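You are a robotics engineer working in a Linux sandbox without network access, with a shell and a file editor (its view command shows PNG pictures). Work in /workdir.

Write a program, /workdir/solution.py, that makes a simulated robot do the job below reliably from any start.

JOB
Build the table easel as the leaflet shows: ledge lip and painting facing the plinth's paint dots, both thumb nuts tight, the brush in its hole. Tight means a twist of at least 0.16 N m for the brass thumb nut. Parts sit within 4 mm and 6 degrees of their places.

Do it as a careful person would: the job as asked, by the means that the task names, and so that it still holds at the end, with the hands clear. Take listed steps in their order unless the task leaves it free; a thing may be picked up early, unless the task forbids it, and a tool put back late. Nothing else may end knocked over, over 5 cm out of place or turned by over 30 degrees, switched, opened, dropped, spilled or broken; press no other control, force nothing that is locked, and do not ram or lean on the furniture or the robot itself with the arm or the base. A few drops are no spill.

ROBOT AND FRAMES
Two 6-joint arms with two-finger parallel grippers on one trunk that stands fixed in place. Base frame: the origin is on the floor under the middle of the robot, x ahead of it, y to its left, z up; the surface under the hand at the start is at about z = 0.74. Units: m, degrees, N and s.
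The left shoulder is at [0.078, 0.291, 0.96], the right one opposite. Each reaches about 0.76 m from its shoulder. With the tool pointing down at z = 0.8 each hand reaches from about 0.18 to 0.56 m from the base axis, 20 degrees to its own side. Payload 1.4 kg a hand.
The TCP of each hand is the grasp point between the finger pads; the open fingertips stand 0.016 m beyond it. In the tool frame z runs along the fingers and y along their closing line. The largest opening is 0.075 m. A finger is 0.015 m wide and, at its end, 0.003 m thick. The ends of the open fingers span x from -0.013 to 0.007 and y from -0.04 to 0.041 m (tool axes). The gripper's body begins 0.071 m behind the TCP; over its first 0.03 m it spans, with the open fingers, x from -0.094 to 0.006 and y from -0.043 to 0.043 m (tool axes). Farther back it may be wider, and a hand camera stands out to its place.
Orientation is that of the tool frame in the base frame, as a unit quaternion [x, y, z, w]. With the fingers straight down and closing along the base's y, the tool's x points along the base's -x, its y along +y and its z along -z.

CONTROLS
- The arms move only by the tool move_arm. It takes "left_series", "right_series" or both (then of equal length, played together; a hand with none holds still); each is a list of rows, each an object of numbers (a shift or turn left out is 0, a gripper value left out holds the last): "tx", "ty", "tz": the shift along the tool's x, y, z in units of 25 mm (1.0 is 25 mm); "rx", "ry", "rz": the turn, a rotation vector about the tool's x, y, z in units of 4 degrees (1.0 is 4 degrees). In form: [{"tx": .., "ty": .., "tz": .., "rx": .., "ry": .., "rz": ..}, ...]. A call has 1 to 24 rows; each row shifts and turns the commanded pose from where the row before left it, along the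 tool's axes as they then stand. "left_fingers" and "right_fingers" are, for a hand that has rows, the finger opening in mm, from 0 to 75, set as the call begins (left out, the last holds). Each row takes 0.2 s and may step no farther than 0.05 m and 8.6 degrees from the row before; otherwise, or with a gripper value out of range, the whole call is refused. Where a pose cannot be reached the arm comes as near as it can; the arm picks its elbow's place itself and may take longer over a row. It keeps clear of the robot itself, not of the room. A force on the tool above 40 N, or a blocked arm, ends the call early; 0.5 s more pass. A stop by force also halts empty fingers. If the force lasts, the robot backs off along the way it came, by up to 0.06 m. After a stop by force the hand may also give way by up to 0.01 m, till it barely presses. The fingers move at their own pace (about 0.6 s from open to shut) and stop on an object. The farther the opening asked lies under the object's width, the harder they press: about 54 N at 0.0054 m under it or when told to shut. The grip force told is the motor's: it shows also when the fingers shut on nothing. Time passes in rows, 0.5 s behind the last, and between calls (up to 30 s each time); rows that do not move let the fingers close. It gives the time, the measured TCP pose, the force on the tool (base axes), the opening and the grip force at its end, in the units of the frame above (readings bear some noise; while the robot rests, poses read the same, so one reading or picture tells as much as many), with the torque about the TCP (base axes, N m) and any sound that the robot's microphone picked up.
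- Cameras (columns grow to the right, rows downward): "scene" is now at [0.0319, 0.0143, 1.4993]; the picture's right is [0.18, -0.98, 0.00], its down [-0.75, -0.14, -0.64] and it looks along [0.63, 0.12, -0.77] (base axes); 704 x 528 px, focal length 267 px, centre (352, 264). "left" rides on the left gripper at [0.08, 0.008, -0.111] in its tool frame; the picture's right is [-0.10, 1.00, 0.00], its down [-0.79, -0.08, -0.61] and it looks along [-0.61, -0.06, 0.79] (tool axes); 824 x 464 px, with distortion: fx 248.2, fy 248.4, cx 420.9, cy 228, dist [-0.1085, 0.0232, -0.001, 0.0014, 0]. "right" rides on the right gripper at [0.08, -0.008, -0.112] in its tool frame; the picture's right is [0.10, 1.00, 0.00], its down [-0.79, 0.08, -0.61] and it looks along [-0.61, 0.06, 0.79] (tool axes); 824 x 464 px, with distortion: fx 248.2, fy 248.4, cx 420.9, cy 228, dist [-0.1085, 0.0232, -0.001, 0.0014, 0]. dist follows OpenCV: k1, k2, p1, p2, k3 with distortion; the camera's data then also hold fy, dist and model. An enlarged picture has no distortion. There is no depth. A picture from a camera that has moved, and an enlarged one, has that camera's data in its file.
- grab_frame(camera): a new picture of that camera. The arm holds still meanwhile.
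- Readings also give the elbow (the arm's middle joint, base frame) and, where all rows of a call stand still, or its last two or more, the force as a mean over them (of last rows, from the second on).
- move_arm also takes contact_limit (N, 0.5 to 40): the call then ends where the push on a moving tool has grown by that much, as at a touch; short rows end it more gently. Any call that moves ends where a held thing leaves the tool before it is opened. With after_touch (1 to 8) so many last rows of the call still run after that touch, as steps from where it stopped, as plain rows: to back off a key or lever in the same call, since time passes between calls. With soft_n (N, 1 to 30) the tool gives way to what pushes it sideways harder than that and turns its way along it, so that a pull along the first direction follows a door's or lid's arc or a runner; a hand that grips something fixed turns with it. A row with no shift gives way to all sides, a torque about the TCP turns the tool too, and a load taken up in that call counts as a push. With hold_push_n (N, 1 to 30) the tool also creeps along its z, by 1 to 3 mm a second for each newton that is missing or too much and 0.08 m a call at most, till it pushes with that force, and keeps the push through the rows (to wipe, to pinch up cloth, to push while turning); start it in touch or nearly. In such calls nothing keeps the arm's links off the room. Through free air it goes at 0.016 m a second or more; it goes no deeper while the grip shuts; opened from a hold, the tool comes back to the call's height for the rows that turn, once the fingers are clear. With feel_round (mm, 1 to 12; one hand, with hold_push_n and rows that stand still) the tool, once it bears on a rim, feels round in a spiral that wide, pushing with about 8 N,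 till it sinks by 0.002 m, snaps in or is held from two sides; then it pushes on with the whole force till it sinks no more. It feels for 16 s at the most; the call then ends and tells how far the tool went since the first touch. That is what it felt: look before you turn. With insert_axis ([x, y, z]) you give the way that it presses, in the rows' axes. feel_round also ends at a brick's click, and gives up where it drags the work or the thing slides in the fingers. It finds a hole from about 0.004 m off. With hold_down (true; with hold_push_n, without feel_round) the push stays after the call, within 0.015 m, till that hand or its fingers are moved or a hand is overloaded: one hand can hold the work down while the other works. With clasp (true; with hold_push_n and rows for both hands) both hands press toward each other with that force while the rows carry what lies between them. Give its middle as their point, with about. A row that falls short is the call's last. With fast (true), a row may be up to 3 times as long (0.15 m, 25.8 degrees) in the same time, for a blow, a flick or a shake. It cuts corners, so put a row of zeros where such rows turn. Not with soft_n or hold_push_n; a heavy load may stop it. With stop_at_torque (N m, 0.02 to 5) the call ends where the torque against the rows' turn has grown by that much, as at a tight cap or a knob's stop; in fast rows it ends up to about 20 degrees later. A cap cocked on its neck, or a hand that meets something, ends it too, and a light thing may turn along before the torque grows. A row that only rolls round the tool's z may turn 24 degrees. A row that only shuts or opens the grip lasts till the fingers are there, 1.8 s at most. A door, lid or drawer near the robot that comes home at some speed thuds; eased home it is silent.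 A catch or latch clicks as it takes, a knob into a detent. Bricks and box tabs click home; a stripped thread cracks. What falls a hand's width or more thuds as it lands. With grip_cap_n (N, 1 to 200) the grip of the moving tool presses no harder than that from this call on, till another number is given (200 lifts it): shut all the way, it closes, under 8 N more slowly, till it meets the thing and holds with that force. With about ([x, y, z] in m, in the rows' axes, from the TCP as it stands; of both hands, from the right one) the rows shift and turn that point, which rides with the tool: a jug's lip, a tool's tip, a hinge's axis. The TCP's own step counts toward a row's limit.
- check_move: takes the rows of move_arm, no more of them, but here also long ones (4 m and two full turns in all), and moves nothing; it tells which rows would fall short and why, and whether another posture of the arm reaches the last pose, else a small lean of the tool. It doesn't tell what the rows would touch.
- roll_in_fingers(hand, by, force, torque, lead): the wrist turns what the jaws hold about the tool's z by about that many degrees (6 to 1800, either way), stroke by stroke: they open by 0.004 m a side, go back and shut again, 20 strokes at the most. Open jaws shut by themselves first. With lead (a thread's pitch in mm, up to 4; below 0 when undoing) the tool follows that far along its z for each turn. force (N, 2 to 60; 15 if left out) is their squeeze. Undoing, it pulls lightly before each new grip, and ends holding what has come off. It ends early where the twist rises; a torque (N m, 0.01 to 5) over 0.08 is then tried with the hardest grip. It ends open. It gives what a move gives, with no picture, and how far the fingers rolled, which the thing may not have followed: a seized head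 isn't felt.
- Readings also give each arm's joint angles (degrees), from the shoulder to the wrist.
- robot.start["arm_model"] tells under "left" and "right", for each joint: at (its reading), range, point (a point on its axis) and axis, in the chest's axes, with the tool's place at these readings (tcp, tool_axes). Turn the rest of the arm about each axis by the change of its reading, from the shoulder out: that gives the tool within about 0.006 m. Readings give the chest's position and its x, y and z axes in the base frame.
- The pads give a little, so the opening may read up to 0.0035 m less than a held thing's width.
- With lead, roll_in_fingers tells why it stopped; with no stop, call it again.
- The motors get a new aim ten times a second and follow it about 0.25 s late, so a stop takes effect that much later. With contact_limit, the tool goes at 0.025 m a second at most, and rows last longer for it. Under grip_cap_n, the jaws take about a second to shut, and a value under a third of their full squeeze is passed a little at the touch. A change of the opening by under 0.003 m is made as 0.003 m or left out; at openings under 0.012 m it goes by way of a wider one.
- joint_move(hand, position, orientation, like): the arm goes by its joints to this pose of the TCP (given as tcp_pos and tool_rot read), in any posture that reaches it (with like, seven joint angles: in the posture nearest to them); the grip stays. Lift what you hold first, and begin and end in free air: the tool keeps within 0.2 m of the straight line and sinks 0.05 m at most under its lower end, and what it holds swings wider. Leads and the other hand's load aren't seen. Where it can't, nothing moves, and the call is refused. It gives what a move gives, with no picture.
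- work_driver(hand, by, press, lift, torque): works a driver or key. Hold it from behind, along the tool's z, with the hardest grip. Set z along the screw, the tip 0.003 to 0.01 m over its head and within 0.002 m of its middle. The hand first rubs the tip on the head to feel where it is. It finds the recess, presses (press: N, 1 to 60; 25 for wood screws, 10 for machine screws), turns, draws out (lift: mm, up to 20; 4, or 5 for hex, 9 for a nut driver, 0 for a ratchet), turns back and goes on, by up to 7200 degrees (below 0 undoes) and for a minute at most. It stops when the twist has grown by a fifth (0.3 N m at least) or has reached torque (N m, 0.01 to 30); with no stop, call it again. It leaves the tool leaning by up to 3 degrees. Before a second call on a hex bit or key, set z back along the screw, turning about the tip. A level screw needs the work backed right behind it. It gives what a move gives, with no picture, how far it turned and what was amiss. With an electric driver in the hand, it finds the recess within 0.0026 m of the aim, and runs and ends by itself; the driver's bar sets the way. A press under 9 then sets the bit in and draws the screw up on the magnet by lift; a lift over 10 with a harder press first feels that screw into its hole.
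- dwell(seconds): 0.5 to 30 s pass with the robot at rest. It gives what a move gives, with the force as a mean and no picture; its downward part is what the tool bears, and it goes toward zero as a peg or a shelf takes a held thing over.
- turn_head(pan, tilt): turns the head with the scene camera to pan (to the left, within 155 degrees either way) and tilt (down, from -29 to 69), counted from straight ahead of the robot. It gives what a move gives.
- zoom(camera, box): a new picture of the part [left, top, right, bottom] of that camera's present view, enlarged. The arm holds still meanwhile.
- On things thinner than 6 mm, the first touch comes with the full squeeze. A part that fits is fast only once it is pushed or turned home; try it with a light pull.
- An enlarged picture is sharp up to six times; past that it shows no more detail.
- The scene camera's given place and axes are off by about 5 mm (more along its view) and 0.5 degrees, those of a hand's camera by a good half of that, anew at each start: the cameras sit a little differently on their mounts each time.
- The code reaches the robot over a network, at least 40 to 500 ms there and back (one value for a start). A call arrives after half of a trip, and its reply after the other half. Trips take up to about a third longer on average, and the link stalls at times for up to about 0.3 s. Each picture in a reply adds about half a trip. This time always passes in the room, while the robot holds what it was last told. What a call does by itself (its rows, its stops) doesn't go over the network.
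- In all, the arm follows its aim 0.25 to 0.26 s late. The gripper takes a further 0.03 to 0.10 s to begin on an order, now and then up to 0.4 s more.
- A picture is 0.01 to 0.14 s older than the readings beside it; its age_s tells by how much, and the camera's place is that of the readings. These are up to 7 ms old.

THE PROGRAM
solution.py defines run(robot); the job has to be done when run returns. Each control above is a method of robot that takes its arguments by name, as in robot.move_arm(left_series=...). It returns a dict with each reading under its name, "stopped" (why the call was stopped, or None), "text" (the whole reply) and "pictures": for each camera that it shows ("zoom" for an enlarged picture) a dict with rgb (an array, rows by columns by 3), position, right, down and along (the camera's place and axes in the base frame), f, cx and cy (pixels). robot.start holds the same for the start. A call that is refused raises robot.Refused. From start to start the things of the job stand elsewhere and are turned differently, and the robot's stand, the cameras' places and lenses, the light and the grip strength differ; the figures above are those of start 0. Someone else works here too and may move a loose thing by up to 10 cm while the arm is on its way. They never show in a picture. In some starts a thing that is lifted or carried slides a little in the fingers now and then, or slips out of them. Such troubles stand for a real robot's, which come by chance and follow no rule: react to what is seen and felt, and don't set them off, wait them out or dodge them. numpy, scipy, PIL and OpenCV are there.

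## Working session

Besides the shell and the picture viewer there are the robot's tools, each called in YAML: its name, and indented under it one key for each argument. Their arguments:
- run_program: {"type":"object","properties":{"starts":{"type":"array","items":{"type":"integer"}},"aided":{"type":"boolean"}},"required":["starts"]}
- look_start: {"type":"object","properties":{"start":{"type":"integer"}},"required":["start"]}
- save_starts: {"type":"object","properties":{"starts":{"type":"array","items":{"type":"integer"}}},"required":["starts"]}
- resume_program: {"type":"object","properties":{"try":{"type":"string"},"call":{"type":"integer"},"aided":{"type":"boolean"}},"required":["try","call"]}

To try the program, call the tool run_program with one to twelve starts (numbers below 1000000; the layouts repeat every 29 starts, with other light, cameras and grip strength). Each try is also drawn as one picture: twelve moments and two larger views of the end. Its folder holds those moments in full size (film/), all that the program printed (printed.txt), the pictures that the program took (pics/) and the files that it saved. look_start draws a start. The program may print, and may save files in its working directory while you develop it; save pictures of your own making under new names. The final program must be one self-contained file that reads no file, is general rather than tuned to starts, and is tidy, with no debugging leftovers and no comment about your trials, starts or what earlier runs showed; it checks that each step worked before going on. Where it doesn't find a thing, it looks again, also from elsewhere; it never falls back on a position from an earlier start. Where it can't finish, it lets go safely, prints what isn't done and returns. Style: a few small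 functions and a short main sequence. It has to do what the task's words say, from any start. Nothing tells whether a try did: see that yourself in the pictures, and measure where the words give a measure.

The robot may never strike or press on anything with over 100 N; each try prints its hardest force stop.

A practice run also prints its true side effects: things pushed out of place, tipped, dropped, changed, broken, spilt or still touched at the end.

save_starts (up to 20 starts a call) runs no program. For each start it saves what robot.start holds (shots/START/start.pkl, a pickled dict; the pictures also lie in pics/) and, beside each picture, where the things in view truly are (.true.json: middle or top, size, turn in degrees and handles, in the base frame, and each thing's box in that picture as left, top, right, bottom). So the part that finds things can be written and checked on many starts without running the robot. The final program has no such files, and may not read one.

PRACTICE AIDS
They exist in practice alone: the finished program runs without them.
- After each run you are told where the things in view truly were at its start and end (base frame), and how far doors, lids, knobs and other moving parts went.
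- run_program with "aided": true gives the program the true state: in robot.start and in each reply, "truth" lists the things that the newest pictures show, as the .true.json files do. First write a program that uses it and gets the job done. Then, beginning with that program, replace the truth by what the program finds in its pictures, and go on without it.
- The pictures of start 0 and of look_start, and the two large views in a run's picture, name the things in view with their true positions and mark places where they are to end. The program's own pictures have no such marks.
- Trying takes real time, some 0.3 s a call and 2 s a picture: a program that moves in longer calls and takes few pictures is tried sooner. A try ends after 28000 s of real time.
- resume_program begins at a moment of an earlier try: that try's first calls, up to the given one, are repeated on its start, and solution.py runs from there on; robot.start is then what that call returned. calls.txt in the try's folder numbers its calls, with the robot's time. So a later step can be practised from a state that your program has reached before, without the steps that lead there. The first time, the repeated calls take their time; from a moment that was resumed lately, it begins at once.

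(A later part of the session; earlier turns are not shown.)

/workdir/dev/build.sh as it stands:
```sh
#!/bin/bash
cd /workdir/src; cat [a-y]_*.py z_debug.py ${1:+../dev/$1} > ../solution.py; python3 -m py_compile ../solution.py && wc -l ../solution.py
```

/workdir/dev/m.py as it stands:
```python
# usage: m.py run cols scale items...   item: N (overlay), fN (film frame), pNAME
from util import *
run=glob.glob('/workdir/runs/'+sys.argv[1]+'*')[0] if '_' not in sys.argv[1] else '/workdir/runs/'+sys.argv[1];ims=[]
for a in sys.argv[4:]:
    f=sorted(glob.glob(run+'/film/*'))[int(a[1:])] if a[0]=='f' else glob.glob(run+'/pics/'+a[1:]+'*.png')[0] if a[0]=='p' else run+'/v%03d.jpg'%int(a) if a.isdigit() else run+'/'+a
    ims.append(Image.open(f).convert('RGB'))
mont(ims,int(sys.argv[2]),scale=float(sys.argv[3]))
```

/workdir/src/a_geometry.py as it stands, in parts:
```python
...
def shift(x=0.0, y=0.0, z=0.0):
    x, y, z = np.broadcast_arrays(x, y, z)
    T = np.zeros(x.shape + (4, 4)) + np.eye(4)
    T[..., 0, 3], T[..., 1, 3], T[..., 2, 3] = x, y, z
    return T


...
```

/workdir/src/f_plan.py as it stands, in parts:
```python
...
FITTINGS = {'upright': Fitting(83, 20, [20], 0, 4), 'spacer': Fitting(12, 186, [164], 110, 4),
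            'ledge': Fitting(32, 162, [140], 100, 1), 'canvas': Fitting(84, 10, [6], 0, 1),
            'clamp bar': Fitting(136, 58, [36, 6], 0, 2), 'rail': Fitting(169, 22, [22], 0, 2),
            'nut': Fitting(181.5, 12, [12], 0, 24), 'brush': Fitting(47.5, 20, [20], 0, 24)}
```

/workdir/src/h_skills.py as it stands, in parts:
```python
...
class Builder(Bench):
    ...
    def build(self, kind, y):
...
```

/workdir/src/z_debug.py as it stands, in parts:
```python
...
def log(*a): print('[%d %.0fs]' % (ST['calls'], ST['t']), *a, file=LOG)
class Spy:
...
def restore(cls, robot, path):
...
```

```bash
cd /workdir; dev/lg 020 settle
```

```text
[155 0s] PLAN spacer 85 1.9848149844562015 left [0.0 2.7 12.5 116.4 -116.4 20.5]
[161 286s]   obs spacer left v1 FAIL 0.13 [-2.0 -5.8 0.6 0.0 -0.6 0.3] -> [334.1 -152.0 756.3]
[164 296s]   search spacer scene v2 0.98 [359.9 -168.7 755.2 0.8 -0.5 -175.1]
[164 296s] PLAN spacer 85 3.98510555975282 right [0.0 6.6 9.6 94.2 94.2 -49.0]
[173 311s] SAVED held_spacer85
[179 327s]   inspect spacer 2 [-1.5 -1.4 205.6] [0.1 -0.0 -0.1]
[186 339s]   inspect spacer 2 [0.2 0.8 170.3] [-0.2 -0.2 0.0]
[187 342s]   press [156] {} -> [0.0 0.9 159.3] [-0.0 -0.2 -0.0] [0.2, 0.7, 1.5]
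[188 346s]   press [156.0 1.0 2.5] {} -> [-3.5 -0.9 152.7] [0.7 0.7 0.1] [-0.1, -2.6, -0.4]
[190 346s]   inspect spacer 2 [-3.6 -1.4 151.4] [0.8 0.9 0.2]
[191 349s]   press [136.4 0.0 0.0] {} -> [0.6 0.8 139.2] [-0.2 -0.2 -0.0] [-0.8, 0.6, 0.9]
[192 351s]   press [124.2 0.0 0.0] {} -> [-0.3 0.7 127.4] [-0.1 -0.2 0.0] [-0.2, 0.5, 0.6]
[193 354s]   press [112.4 0.0 0.0] {} -> [0.2 1.0 114.0] [-0.1 -0.1 0.1] [0.2, -0.1, 0.5]
[194 356s]   press [99.0 0.0 0.0] {} -> [-0.4 0.8 101.6] [-0.2 -0.1 0.0] [-0.4, 0.2, 1.7]
[195 359s]   press [86.6 0.0 0.0] {} -> [-0.7 -0.3 88.1] [-0.2 -0.1 0.0] [-0.3, 0.1, 0.7]
[196 361s]   press [73.1 0.0 0.0] {} -> [-0.0 0.7 75.3] [-0.2 -0.2 -0.0] [-0.4, -0.6, 1.4]
[197 363s]   press [68.9 0.0 0.0] {} -> [-0.1 2.6 72.7] [-0.2 -0.4 0.1] [0.5, 1.0, 1.1]
[202 368s]   inspect spacer 2 [0.3 -0.4 0.6] [0.1 0.3 -0.2]
[202 368s] SAVED done_spacer85
[202 368s] PLAN spacer -85 4.934246975552385 right [0.0 5.7 10.7 100.8 100.8 -41.8]
[214 394s] SAVED held_spacer-85
[218 403s]   inspect spacer 2 [-0.1 1.4 201.3] [-0.2 0.4 0.0]
[224 413s]   inspect spacer 2 [-0.4 0.1 167.2] [0.0 0.1 -0.1]
[225 416s]   press [156] {} -> [-0.5 0.4 157.6] [-0.2 -0.1 -0.0] [0.6, -0.3, 1.3]
[227 416s]   inspect spacer 2 [-1.1 -0.4 155.6] [-0.0 0.0 -0.0]
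[228 420s]   press [140.6 0.0 0.0] {} -> [-1.0 0.6 141.2] [0.0 0.0 0.1] [-0.3, -0.2, 1.3]
[229 422s]   press [126.2 0.0 0.0] {} -> [-0.2 0.1 126.6] [-0.0 -0.0 -0.0] [0.1, -0.1, 1.4]
[230 424s]   press [111.6 0.0 0.0] {} -> [-1.1 0.6 111.4] [-0.0 0.0 0.1] [0.0, -0.3, 0.1]
[231 427s]   press [96.4 0.0 0.0] {} -> [-1.6 -0.3 96.5] [-0.0 0.0 0.1] [0.7, 0.6, 2.2]
[233 429s]    REPLY move_arm None {'heard': 'thud'}
[235 432s]   inspect spacer 1 [0.2 0.2 0.7] [-0.0 0.1 -0.5]
[235 432s] SAVED done_spacer-85
[235 432s] PLAN ledge 0 1.9073265636772336 left [-10.6 17.1 9.7 119.3 119.3 -15.7]
[245 451s] SAVED held_ledge0
[249 462s]   obs upright left v28 FAIL 0.00 [-0.0 -0.0 -0.0 -0.0 0.0 -0.0] -> [392.1 131.0 847.6]
[249 462s]   obs upright left v28 FAIL 0.00 [0.0 0.0 0.0 -0.0 -0.0 0.0] -> [393.5 -39.5 847.8]
[250 462s]   inspect ledge 3 [-2.0 1.5 172.2] [0.9 0.1 -0.4]
[253 466s]   obs upright left v31 FAIL 0.00 [0.0 0.0 0.0 -0.0 0.0 -0.0] -> [392.2 131.1 847.5]
[253 466s]   obs upright left v31 FAIL 0.00 [-0.0 -0.0 0.0 0.0 0.0 0.0] -> [393.7 -39.3 847.8]
[254 466s]   inspect ledge 3 [0.4 -0.1 140.9] [0.4 0.1 -0.1]
[255 469s]   press [132] {} -> [-0.2 -0.5 131.0] [0.5 0.1 -0.0] [0.2, -0.8, -0.6]
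[257 469s]   obs upright left v34 FAIL 0.00 [0.0 0.0 -0.0 0.0 0.0 0.0] -> [393.7 -39.3 847.8]
[258 469s]   inspect ledge 3 [0.6 0.0 130.9] [0.4 0.0 -0.0]
[259 473s]   press [115.9 0.0 0.0] {} -> [-0.9 -0.1 114.6] [0.3 0.0 -0.0] [0.5, -0.6, -0.1]
[260 476s]   press [99.6 0.0 0.0] {} -> [-1.5 1.0 97.4] [0.4 0.2 -0.1] [0.5, -0.3, -0.2]
[261 478s]   press [82.4 0.0 0.0] {} -> [-0.7 -0.3 79.8] [0.3 0.1 -0.2] [-0.1, -0.9, -0.2]
[262 480s]   press [64.8 0.0 0.0] {} -> [-1.0 0.1 61.1] [0.3 0.1 -0.2] [-0.3, 0.1, 0.7]
[263 483s]   press [46.1 0.0 0.0] {} -> [-1.2 0.3 42.5] [0.3 0.2 -0.1] [-0.6, 0.2, 0.3]
[264 485s]   press [33.4 0.0 0.0] {} -> [-1.3 -0.5 29.1] [0.3 0.2 -0.2] [0.2, 0.4, 0.0]
[269 490s]   inspect ledge 2 [0.3 0.2 -0.8] [0.1 0.4 -0.1]
[269 490s] SAVED done_ledge0
[269 490s] PLAN canvas 0 2.488502845610778 left [0.0 38.6 37.9 -122.0 -122.0 -10.7]
[279 510s] SAVED held_canvas0
[285 523s]   inspect canvas 3 [2.0 0.8 23.8] [0.3 0.2 0.1]
[293 535s]   inspect canvas 3 [1.1 0.1 10.5] [0.0 0.1 0.1]
[300 545s]   inspect canvas 3 [1.1 -0.9 12.5] [-0.1 -0.2 -0.1]
[307 556s]   inspect canvas 3 [0.0 -0.3 11.4] [-0.1 -0.1 -0.2]
[308 559s]   press [-2] {} -> [0.0 -0.8 -1.1] [-0.1 -0.1 0.1] [0.6, -0.1, -0.1]
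[309 559s]   inspect canvas 1 [0.2 -0.9 -1.0] [-0.1 -0.1 0.1]
[315 565s]   inspect canvas 3 [0.3 -0.3 -1.6] [0.1 -0.0 -0.2]
[315 565s] SAVED done_canvas0
```

```bash
cd /workdir; sed -i "s/'canvas': Fitting(84, 10, \[6\], 0, 1)/'canvas': Fitting(82, 12, [8], 0, 1)/; s/Fitting(136, 58, \[36, 6\], 0, 2)/Fitting(132, 62, [40, 8], 0, 2)/" src/f_plan.py; cat > dev/e3.py <<'E'
def run(robot):
    robot=Spy(robot)
    try:
        b=restore(Builder,robot,'/workdir/runs/020_start15/done_canvas0.state')
        b.parts[0].seat=shift(z=-2)@b.parts[0].seat
        for k,y in (('clamp bar',0),('rail',0)): b.build(k,y)
    except Exception: log(traceback.format_exc());print('EXC')
E
dev/build.sh e3.py; cd dev; python3 m.py 020 4 .5 4 8 9 12 13 26 30 31 32 40 49 50 51 54 55 56
```

```text
1343 ../solution.py
```

View /tmp/m.png

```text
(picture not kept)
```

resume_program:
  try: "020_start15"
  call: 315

```text
start 15: the program ran to its end; ended at 822 s after 194 calls; force stops 0; side effects: easel clamp is still touched; picture: runs/021_start15/film.png
truly, at the start (base frame, m): easel upright middle [0.375, -0.258, 0.764], turned -80.0 degrees; square spacer middle [0.336, -0.154, 0.76], turned -88.0 degrees; easel upright middle [0.435, -0.258, 0.764], turned -80.0 degrees; square spacer middle [0.491, -0.312, 0.76], turned -105.0 degrees; easel ledge middle [0.355, 0.344, 0.766], turned -93.0 degrees; painted canvas middle [0.582, 0.331, 0.798], turned -93.0 degrees; grooved clamp bar middle [0.436, 0.369, 0.764], turned -103.0 degrees; top rail middle [0.506, 0.335, 0.761], turned -93.0 degrees; chubby brush middle [0.575, -0.315, 0.815], turned -90.0 degrees; brass thumb nut middle [0.48, -0.109, 0.747], turned 41.0 degrees; brass thumb nut middle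 [0.661, -0.29, 0.747], turned 60.0 degrees; easel plinth middle [0.475, 0.045, 0.753], turned -90.0 degrees; upright board middle [0.455, -0.255, 0.755], turned -90.0 degrees; ledge board middle [0.451, 0.338, 0.751], turned -93.0 degrees
truly, at the end (base frame, m): easel upright middle [0.398, 0.13, 0.849], turned 0.0 degrees; square spacer middle [0.398, -0.04, 0.778], turned 180.0 degrees; easel upright middle [0.399, -0.04, 0.849], turned 0.0 degrees; square spacer middle [0.397, 0.129, 0.778], turned -179.0 degrees; easel ledge middle [0.387, 0.044, 0.8], turned -90.0 degrees; painted canvas middle [0.399, 0.045, 0.848], turned -90.0 degrees; grooved clamp bar middle [0.4, 0.045, 0.901], turned 90.0 degrees; top rail middle [0.506, 0.344, 0.761], turned -99.0 degrees; chubby brush middle [0.575, -0.315, 0.815], turned -90.0 degrees; brass thumb nut middle [0.48, -0.109, 0.747], turned 41.0 degrees; brass thumb nut middle [0.661, -0.29, 0.747], turned 60.0 degrees; easel plinth middle [0.372, 0.045, 0.753], turned -90.0 degrees; ledge board middle [0.451, 0.354, 0.751], turned -100.0 degrees; upright board middle [0.455, -0.255, 0.755], turned -90.0 degrees; easel leaflet middle [0.788, 0.018, 0.873], turned -93.0 degrees
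EXC
```

```bash
cd /workdir; dev/lg 021 "settle\|FAIL 0.00"
```

```text
[315 0s] PLAN clamp bar 0 0.16666666666666666 left [-0.0 2.1 8.7 119.3 119.3 -15.7]
[320 579s]   obs clamp bar left v1 FAIL 0.29 [2.9 0.3 7.8 0.2 0.1 -0.6] -> [430.8 372.4 764.0]
[322 583s]   search clamp bar scene v2 0.96 [435.2 386.9 762.8 0.2 -0.1 161.8]
[322 583s] PLAN clamp bar 0 0.4666666666666667 left [-0.0 17.1 8.7 119.3 119.3 -15.7]
[331 598s] SAVED held_clamp bar0
[337 609s]   inspect clamp bar 3 [-0.5 0.9 77.0] [0.1 0.1 0.2]
[342 615s]   inspect clamp bar 3 [1.2 1.1 40.4] [0.3 0.1 0.1]
[349 626s]   inspect clamp bar 3 [0.6 0.6 43.5] [0.1 -0.1 -0.1]
[350 629s]   press [32] {} -> [0.6 -0.2 31.0] [-0.0 -0.2 -0.1] [1.8, -0.9, -0.5]
[353 629s]   inspect clamp bar 3 [0.8 -0.1 31.1] [-0.0 -0.2 -0.1]
[354 633s]   press [16.1 0.0 0.0] {} -> [0.8 -0.3 19.6] [-0.1 -0.3 -0.1] [0.1, -0.7, 0.9]
[355 635s]   press [10  0  0] {} -> [1.1 -0.5 13.7] [-0.2 -0.4 -0.1] [-0.4, -0.2, 0.8]
[359 638s]   inspect clamp bar 3 [0.9 -0.5 14.7] [-0.2 -0.3 -0.1]
[364 644s]   inspect clamp bar 3 [1.4 -0.1 13.3] [-0.2 -0.3 -0.0]
[368 647s]   inspect clamp bar 3 [0.9 0.0 14.4] [-0.1 -0.1 -0.1]
[369 651s]   press [0] {} -> [0.5 -1.0 4.1] [-0.2 -0.3 -0.1] [2.1, -1.7, 5.5]
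[370 654s]   press [0.0 1.0 2.5] {} -> [1.3 0.1 4.4] [-0.2 -0.6 0.2] [2.5, -2.6, 3.4]
[373 654s]   inspect clamp bar 3 [1.8 -0.0 4.5] [-0.2 -0.7 0.2]
[379 662s]   inspect clamp bar 3 [1.1 -0.1 13.0] [-0.1 -0.2 -0.1]
[384 668s]   inspect clamp bar 3 [0.6 0.4 10.9] [-0.0 -0.0 0.1]
[385 671s]   press [0] {} -> [0.3 0.2 4.4] [-0.1 -0.2 0.1] [1.2, -1.3, 4.7]
[386 675s]   press [0.0 1.0 2.5] {} -> [0.5 0.3 4.9] [-0.3 -0.1 0.1] [1.6, -1.5, 3.7]
[389 675s]   inspect clamp bar 3 [1.6 0.8 4.8] [-0.3 -0.2 0.1]
[394 680s]   inspect clamp bar 3 [0.6 0.7 11.7] [-0.0 0.1 0.1]
[395 684s]   press [0] {} -> [1.1 -0.4 4.9] [-0.2 -0.3 -0.0] [2.6, -1.5, 6.2]
[396 687s]   press [0.0 1.0 2.5] {} -> [1.4 0.7 4.8] [-0.2 -0.6 0.0] [2.7, -2.5, 5.2]
[399 687s]   inspect clamp bar 3 [2.6 0.9 4.9] [-0.3 -0.6 0.0]
[404 692s]   inspect clamp bar 3 [1.2 0.4 13.0] [-0.1 -0.2 -0.0]
[411 703s]   inspect clamp bar 3 [2.0 0.3 12.0] [-0.1 -0.2 0.2]
[416 709s]   inspect clamp bar 3 [0.8 0.4 11.8] [-0.0 -0.1 0.0]
[417 712s]   press [0] {} -> [0.5 -0.1 4.4] [-0.1 -0.3 0.1] [2.3, -0.6, 5.5]
[418 716s]   press [0.0 1.0 2.5] {} -> [1.7 -0.1 5.2] [-0.2 -0.6 0.2] [1.0, -1.4, 4.3]
[421 716s]   inspect clamp bar 3 [2.4 -0.0 4.7] [-0.2 -0.7 0.2]
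[427 723s]   inspect clamp bar 3 [0.4 0.0 12.3] [-0.1 -0.0 -0.1]
[428 727s]   press [0] {} -> [0.4 -0.4 4.6] [-0.2 -0.2 -0.1] [1.3, -1.3, 5.4]
[429 731s]   press [0.0 1.0 2.5] {} -> [1.6 0.5 4.9] [-0.2 -0.6 0.3] [1.8, -3.0, 4.0]
[432 731s]   inspect clamp bar 3 [2.0 0.9 4.8] [-0.2 -0.6 0.2]
[438 738s]   inspect clamp bar 3 [0.5 0.9 10.2] [0.0 -0.0 0.1]
[442 742s]   inspect clamp bar 3 [1.2 0.5 11.2] [-0.0 -0.1 0.0]
[447 748s]   inspect clamp bar 3 [1.0 1.0 10.8] [0.0 -0.0 0.1]
[448 752s]   press [0] {} -> [0.8 -0.6 4.8] [-0.2 -0.2 0.0] [1.4, -1.0, 5.3]
[449 755s]   press [0.0 1.0 2.5] {} -> [1.9 0.5 5.3] [-0.3 -0.5 0.0] [2.4, -2.1, 3.1]
[452 755s]   inspect clamp bar 3 [2.8 0.6 5.1] [-0.3 -0.6 -0.0]
[456 758s]   inspect clamp bar 3 [0.3 1.0 11.3] [0.0 -0.0 -0.1]
[460 762s]   inspect clamp bar 3 [1.1 0.8 11.7] [-0.0 -0.1 0.0]
[465 768s]   inspect clamp bar 3 [1.3 0.4 11.8] [-0.1 -0.1 -0.0]
[466 771s]   press [0] {} -> [0.3 -0.7 4.9] [-0.2 -0.3 -0.1] [-0.2, -0.9, 5.4]
[467 774s]   press [0.0 1.0 2.5] {} -> [1.1 1.0 4.8] [-0.1 -0.4 -0.0] [2.2, -1.3, 4.4]
[470 774s]   inspect clamp bar 3 [1.9 0.8 5.1] [-0.1 -0.5 -0.1]
[475 780s]   inspect clamp bar 3 [0.1 0.6 10.8] [0.1 -0.1 -0.1]
[476 783s]   press [0] {} -> [1.2 0.6 4.7] [-0.1 -0.1 0.1] [2.1, -1.1, 6.1]
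[477 787s]   press [0.0 1.0 2.5] {} -> [1.7 0.8 5.7] [-0.4 -0.5 -0.1] [3.1, -2.0, 5.1]
[480 787s]   inspect clamp bar 3 [2.4 1.0 4.9] [-0.4 -0.5 -0.1]
[485 792s]   inspect clamp bar 3 [1.1 0.5 12.3] [-0.1 -0.0 -0.0]
[489 796s]   inspect clamp bar 3 [1.3 0.5 11.5] [-0.0 -0.1 -0.1]
[494 802s]   inspect clamp bar 3 [0.8 0.4 12.5] [0.0 0.0 -0.1]
[495 805s]   press [0] {} -> [1.0 -0.4 4.6] [-0.3 -0.5 -0.1] [2.0, -2.3, 6.7]
[496 809s]   press [0.0 1.0 2.5] {} -> [1.7 0.4 5.1] [-0.1 -0.5 0.0] [2.2, -2.1, 4.0]
[499 809s]   inspect clamp bar 3 [2.7 0.6 4.9] [-0.2 -0.6 0.1]
[504 814s]   inspect clamp bar 3 [0.3 0.9 9.7] [0.0 0.0 0.1]
[505 817s]   press [0] {} -> [0.4 -0.3 4.4] [-0.1 -0.2 0.1] [1.7, -0.8, 5.5]
[506 821s]   press [0.0 1.0 2.5] {} -> [1.5 0.8 5.1] [-0.1 -0.3 0.0] [3.4, -1.5, 3.9]
[509 821s]   inspect clamp bar 3 [2.1 0.6 4.8] [-0.2 -0.4 -0.1]
[509 821s] Traceback (most recent call last):
  File "solution.py", line 1342, in run
    for k,y in (('clamp bar',0),('rail',0)): b.build(k,y)
                                             ~~~~~~~^^^^^
  File "solution.py", line 1257, in build
    return self.build(kind, y)
           ~~~~~~~~~~^^^^^^^^^
  File "solution.py", line 1259, in build
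    self.insert(arm, seat)
    ~~~~~~~~~~~^^^^^^^^^^^
  File "solution.py", line 1245, in insert
    self.enter(arm, seat, mouth)
    ~~~~~~~~~~^^^^^^^^^^^^^^^^^^
  File "solution.py", line 1215, in enter
    raise Trouble(f'the {thing.kind} does not go in')
<run_path>.Trouble: the clamp bar does not go in
```

```bash
cd /workdir; ls; ls runs | tail -20; wc -l src/*.py dev/*; cat src/a_geometry.py src/b_shapes.py
```

```text
__pycache__
dev
pics
runs
shots
solution.py
src
start0
007_start7
007_start8
008_start0
008_start15
008_start6
009_start0
009_start15
009_start6
010_start0
011_start0
012_start0
013_start15
014_start15
015_start15
016_start15
017_start15
018_start15
019_start15
020_start15
021_start15
    87 src/a_geometry.py
   169 src/b_shapes.py
   166 src/c_vision.py
   186 src/d_world.py
   161 src/e_arm.py
   140 src/f_plan.py
   154 src/g_bench.py
   197 src/h_skills.py
    76 src/z_debug.py
    23 dev/armx.py
     2 dev/build.sh
    92 dev/cal.pkl
    55 dev/dims.py
    13 dev/e1.py
    17 dev/e2.py
     7 dev/e3.py
    48 dev/exp1.py
    49 dev/exp2.py
    28 dev/exp3.py
    26 dev/exp4.py
    50 dev/kin.py
     3 dev/lg
     7 dev/m.py
    26 dev/off.py
    45 dev/p1.py
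    23 dev/t.py
    18 dev/t2.py
     9 dev/t3.py
    28 dev/util.py
    15 dev/v1.py
    11 dev/v2.py
     3 dev/v3.py
    21 dev/v4.py
    34 dev/v5.py
    19 dev/v6.py
    46 dev/v7.py
    53 dev/vis0.py
    18 dev/z.py
  2125 total
"""Builds the table easel.

Lengths are in mm and angles in degrees; a pose is a 4 x 4 matrix. The parts are found by fitting
their outlines to the pictures, and the same fits calibrate the soft arms against the plinth.
"""
import functools
import itertools

import cv2
import numpy as np
from numpy.linalg import inv, norm
from scipy.spatial import ConvexHull
from scipy.spatial.transform import Rotation

cv2.setNumThreads(1)
rng = np.random.default_rng(0)
UP = np.eye(4)


class Trouble(Exception):
    """A step did not work."""


# ---------------------------------------------------------------- poses

def shift(x=0.0, y=0.0, z=0.0):
    x, y, z = np.broadcast_arrays(x, y, z)
    T = np.zeros(x.shape + (4, 4)) + np.eye(4)
    T[..., 0, 3], T[..., 1, 3], T[..., 2, 3] = x, y, z
    return T


def turn(axis, angle):
    i, j = {'x': (1, 2), 'y': (2, 0), 'z': (0, 1)}[axis]
    a = np.radians(angle)
    T = np.zeros(np.shape(a) + (4, 4)) + np.eye(4)
    T[..., i, i] = T[..., j, j] = np.cos(a)
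    T[..., j, i], T[..., i, j] = np.sin(a), -np.sin(a)
    return T


def pose(place, rotation):
    T = shift(*np.moveaxis(np.asarray(place, float), -1, 0))
    T[..., :3, :3] = rotation.as_matrix()
    return T


def twist(v):
    """The pose of a shift v[:3] and a rotation vector v[3:]."""
    v = np.array(v, float)
    return pose(v[..., :3], Rotation.from_rotvec(v[..., 3:], degrees=True))


def untwist(T):
    return np.concatenate([T[..., :3, 3], Rotation.from_matrix(T[..., :3, :3]).as_rotvec(degrees=True)], -1)


def apply(T, points):
    return points @ np.swapaxes(T[..., :3, :3], -1, -2) + T[..., None, :3, 3]


def between(A, B, steps):
    """Poses on the straight way from A (left out) to B."""
    return A @ twist(np.linspace(0, 1, steps + 1)[1:, None] * untwist(inv(A) @ B))


def products(*lists):
    """Every product of one pose from each list."""
    out = np.eye(4)[None]
    for poses in lists:
        out = (out[:, None] @ np.reshape(poses, (1, -1, 4, 4))).reshape(-1, 4, 4)
    return out


def pointing(heading, tilt):
    """Tool orientations: fingers down, then swung by tilt toward the heading."""
    return products(turn('z', heading), turn('y', 180 - np.asarray(tilt, float)))


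def yaw(T):
    return np.degrees(np.arctan2(T[1, 0] - T[0, 1], T[0, 0] + T[1, 1]))


def lean(T):
    return np.degrees(np.arccos(np.clip(T[..., 2, 2], -1, 1)))


# ---------------------------------------------------------------- shapes

def some(items, count):
    return items[np.linspace(0, len(items) - 1, min(count, len(items))).astype(int)]


def square(x, y, half_x, half_y=None):
    return np.array([[-1, -1], [1, -1], [1, 1], [-1, 1]]) * [half_x, half_y or half_x] + [x, y]


def circle(x, y, radius, corners=24):
    a = np.arange(corners) * 2 * np.pi / corners
    return np.c_[np.cos(a), np.sin(a)] * radius + [x, y]


def level(outline, *heights):
    return np.vstack([np.c_[outline, np.full(len(outline), z)] for z in heights])


def box(x, y, z):
    return np.array(list(itertools.product(x, y, z)), float)


class Shape:
    """Convex solids with points along their edges, and spots whose colour is known."""

    def __init__(self, spacing=3.0):
        self.spacing, self.solids, self.corners = spacing, [], np.zeros((0, 3))
        self.edges = np.zeros((0, 5, 3))  # point, direction, the normals of both faces, number of the feature
        self.features = 0
        self.spots, self.spot_colours = np.zeros((0, 2, 3)), np.zeros(0, int)  # point and normal

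    def _edge(self, a, b, normals):
        count = max(1, round(norm(b - a) / self.spacing))
        rows = [[a + (b - a) * (i + 0.5) / count, (b - a) / norm(b - a), *normals, [self.features] * 3]
                for i in range(count)]
        self.edges = np.concatenate([self.edges, rows])

    def paint(self, points, normal, colour):
        if colour:
            self.spots = np.concatenate([self.spots, [[p, normal] for p in points]])
            self.spot_colours = np.r_[self.spot_colours, [COLOURS.index(colour)] * len(points)]
        return self

    def solid(self, corners, colour=None):
        hull, self.features = ConvexHull(corners), self.features + 1
        normals = hull.equations[:, :3]
        self.solids.append(np.unique(hull.equations.round(5), axis=0))
        for i, (triangle, neighbours) in enumerate(zip(hull.simplices, hull.neighbors)):
            for k, j in enumerate(neighbours):
                if j > i and normals[i] @ normals[j] < 0.9999:
                    self._edge(*corners[np.delete(triangle, k)], normals[[i, j]])
            a, b, c = corners[triangle]
            count = int(norm(np.cross(b - a, c - a)) / (16 * self.spacing ** 2) + rng.random())
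            if count:
                self.paint(rng.dirichlet([2, 2, 2], count) @ [a, b, c], normals[i], colour)
        self.planes = np.vstack(self.solids)
        self.firsts = np.cumsum([0] + [len(s) for s in self.solids[:-1]])
        thinned = np.unique((self.edges[:, 0] / max(5, self.spacing)).round(), axis=0, return_index=True)[1]
        self.corners = np.vstack([self.corners, corners])
        self.points = np.vstack([some(self.corners, 80), self.edges[thinned, 0]])
        self.low, self.high = self.corners.min(0), self.corners.max(0)
        return self

    def mark(self, outline, z, colour='dark', facing=1):
        """A hole, groove or dot in a level face."""
        ring, normal = level(outline, z), np.array([0, 0, facing])
        self.features += 1
        for a, b in zip(ring, np.roll(ring, -1, 0)):
            self._edge(a, b, [normal, normal])
        keep = ~np.all((self.spots[:, 0] > ring.min(0) - 1) & (self.spots[:, 0] < ring.max(0) + 1), 1)
        self.spots, self.spot_colours = self.spots[keep], self.spot_colours[keep]
        inner = ring[::max(1, len(ring) // 4)]
        self.paint(ring.mean(0) + 0.35 * (inner - ring.mean(0)), normal, colour)
        return self

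    def distance(self, points):
        """About how far points lie outside the shape (below 0: inside)."""
        heights = points @ self.planes[:, :3].T + self.planes[:, 3]
        return np.maximum.reduceat(heights, self.firsts, -1).min(-1)

    def hides(self, eye, points, grow):
        """Whether the shape, grown a little, stands between the eye and each point."""
        here = points @ self.planes[:, :3].T + self.planes[:, 3] - grow
        there = self.planes[:, :3] @ eye + self.planes[:, 3] - grow
        crossing = here / (here - there + 1e-9)
        enters = np.maximum.reduceat(np.where(here > 0, np.where(there > 0, 2, crossing), 0), self.firsts, 1)
        leaves = np.minimum.reduceat(np.where((there > 0) & (here <= 0), crossing, 1), self.firsts, 1)
        return ((enters < leaves) & (leaves < 1)).any(1)


COLOURS = ['dark', 'wood', 'walnut', 'brass', 'green', 'red', 'board']
TABLE = 740.0
POST_X, POST_Y, BRUSH_HOLE = 25.0, 85.0, (-45.0, -85.0)


def plinth_shape():
    shape = Shape(4).solid(box((-70, 70), (-110, 110), (-25.5, 0)), 'wood').mark(circle(*BRUSH_HOLE, 6.65, 16), 0)
    for y in (-POST_Y, POST_Y):
        shape.mark(square(POST_X, y, 8.3), 0)
    for i, colour in enumerate(['red', 'green', None, None, None, None]):
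        shape.mark(circle(-43.5 - 2.3 * (i % 2), 76.7 - 21.7 * i, 7.9, 12), 0, colour)
    return shape


def bar_shape(x, half_height, hole, colour):
    shape = Shape().solid(box(x, (-108, 108), (0.4 - half_height, half_height)), colour)
    for y in (-POST_Y, POST_Y):
        shape.mark(hole + [0, y], half_height).mark(hole + [0, y], -half_height, facing=-1)
    return shape


def board_shape(x, y, *fittings):
    """A board whose middle lies at x, y from the canvas or brush that stands on it."""
    shape = Shape(6).solid(box((x - 160, x + 160), (y - 130, y + 130), (0.5, 8)), 'board')
    for corners in fittings:
        shape.solid(corners + [x, y, 0], 'wood')
    return shape


def lathe(shape, colour, *profile, corners=16):
    """Adds a round solid, given as pairs of height and radius."""
    return shape.solid(np.vstack([level(circle(0, 0, r, corners), z) for z, r in profile]), colour)


@functools.cache
def hand_shape(opening):
    """Fingers, body, motor and camera, in the tool frame."""
    shape = Shape(7)
    for side in (-1, 1):
        sections = [((-2, 6), 3, 16), ((-16, 7), 7, 0), ((-88, 7), 30, -58)]
        rings = [box(x, side * (opening / 2 + np.array([0, thick])), [z]) for x, thick, z in sections]
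        shape.solid(np.vstack(rings[:2])).solid(np.vstack(rings[1:]))
    wide = max(45, opening / 2 + 35)
    shape.solid(box((-94, 7), (-wide, wide), (-101, -58))).solid(level(circle(-44, 0, 35, 8), -200, -101))
    return shape.solid(box((-10, 90), (-14, 14), (-140, -126))).solid(box((79, 105), (-21, 21), (-140, -112)))


LINKS = [Shape(20).solid(box((-42, 42), (-48, 48), (-30, 300))),
         Shape(14).solid(np.vstack([box((-95, 40), (-42, 42), [-30]), box((-95, -25), (-38, 38), [275])])),
         Shape(14).solid(box((-36, 36), (-42, 42), (0, 105)))]
SHAPES = {
    'plinth': plinth_shape(),
    'upright': lathe(Shape().solid(np.vstack([level(square(0, 0, 6), -102.7, 81), level(square(0, 0, 8), -100.3, 78.6)]),
                                   'wood'), None, (81, 3), (102.5, 3), corners=12),
    'spacer': Shape(2).solid(level(square(0, 0, 14.85), -11.5, 12), 'walnut')
    .mark(square(0, 0, 8.6), 12).mark(square(0, 0, 8.6), -12, facing=-1),
    'ledge': bar_shape((-37.2, 16), 8, square(0, 0, 8.6), 'wood').mark(square(0, 0, 6.6, 66), 8, None)
    .solid(box((-37.5, -33.5), (-108, 108), (8, 12))),
    'canvas': Shape().solid(box((-6, 6), (-65, 65), (-50, 50))).paint(box([-6], (-18, 0, 18), (-8, 4)), [-1, 0, 0], 'red'),
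    'clamp bar': bar_shape((-16, 16), 8, square(0, 0, 8.6), 'walnut').mark(square(0, 0, 6.6, 66), -8, None, -1),
    'rail': bar_shape((-12, 12), 5, circle(0, 0, 3.65, 12), 'wood'),
    'nut': lathe(lathe(Shape(2), 'brass', (-2.5, 13.7), (6.3, 13.7), (7.5, 12.7), corners=24),
                 'brass', (-7.5, 8), (-2.5, 8)).mark(circle(0, 0, 3.05, 12), 7.5),
    'brush': lathe(lathe(lathe(Shape(4), 'green', (-67.5, 6), (0, 5.8), (25.5, 5)), None, (25.5, 5), (43, 4.7)),
                   None, (43, 4.7), (52, 5), (67, 2)),
    'bar board': board_shape(-131, 0, box((-130, 87), (-60, -50), (8, 16)), box((-130, 87), (50, 60), (8, 16)),
                             box((116, 145), (-75, 75), (8, 22))),
    'upright board': board_shape(-120, 60, box((-100, 0), (-50, -40), (8, 16)), box((-100, 0), (50, 60), (8, 16)),
                                 box((100, 140), (-80, -40), (8, 30)), box((118, 122), (18, 22), (8, 18)),
                                 box((118, 122), (88, 92), (8, 18))),
    'room': Shape(500).solid(box((-400, 1200), (-1500, 1500), (-200, 0)))
    .solid(box((-900, 1200), (-900, -680), (0, 1000))),
    'deck': Shape(20).solid(box((-100, 157), (-460, 460), (800, 895))).solid(level(circle(65, 300, 70, 8), 895, 1010))
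    .solid(level(circle(65, -300, 70, 8), 895, 1010)),
    'leaflet': Shape(10).solid(np.vstack([box((-96, 96), (-210, 210), [2]), box([36], (-210, 210), [265])])),
}
```

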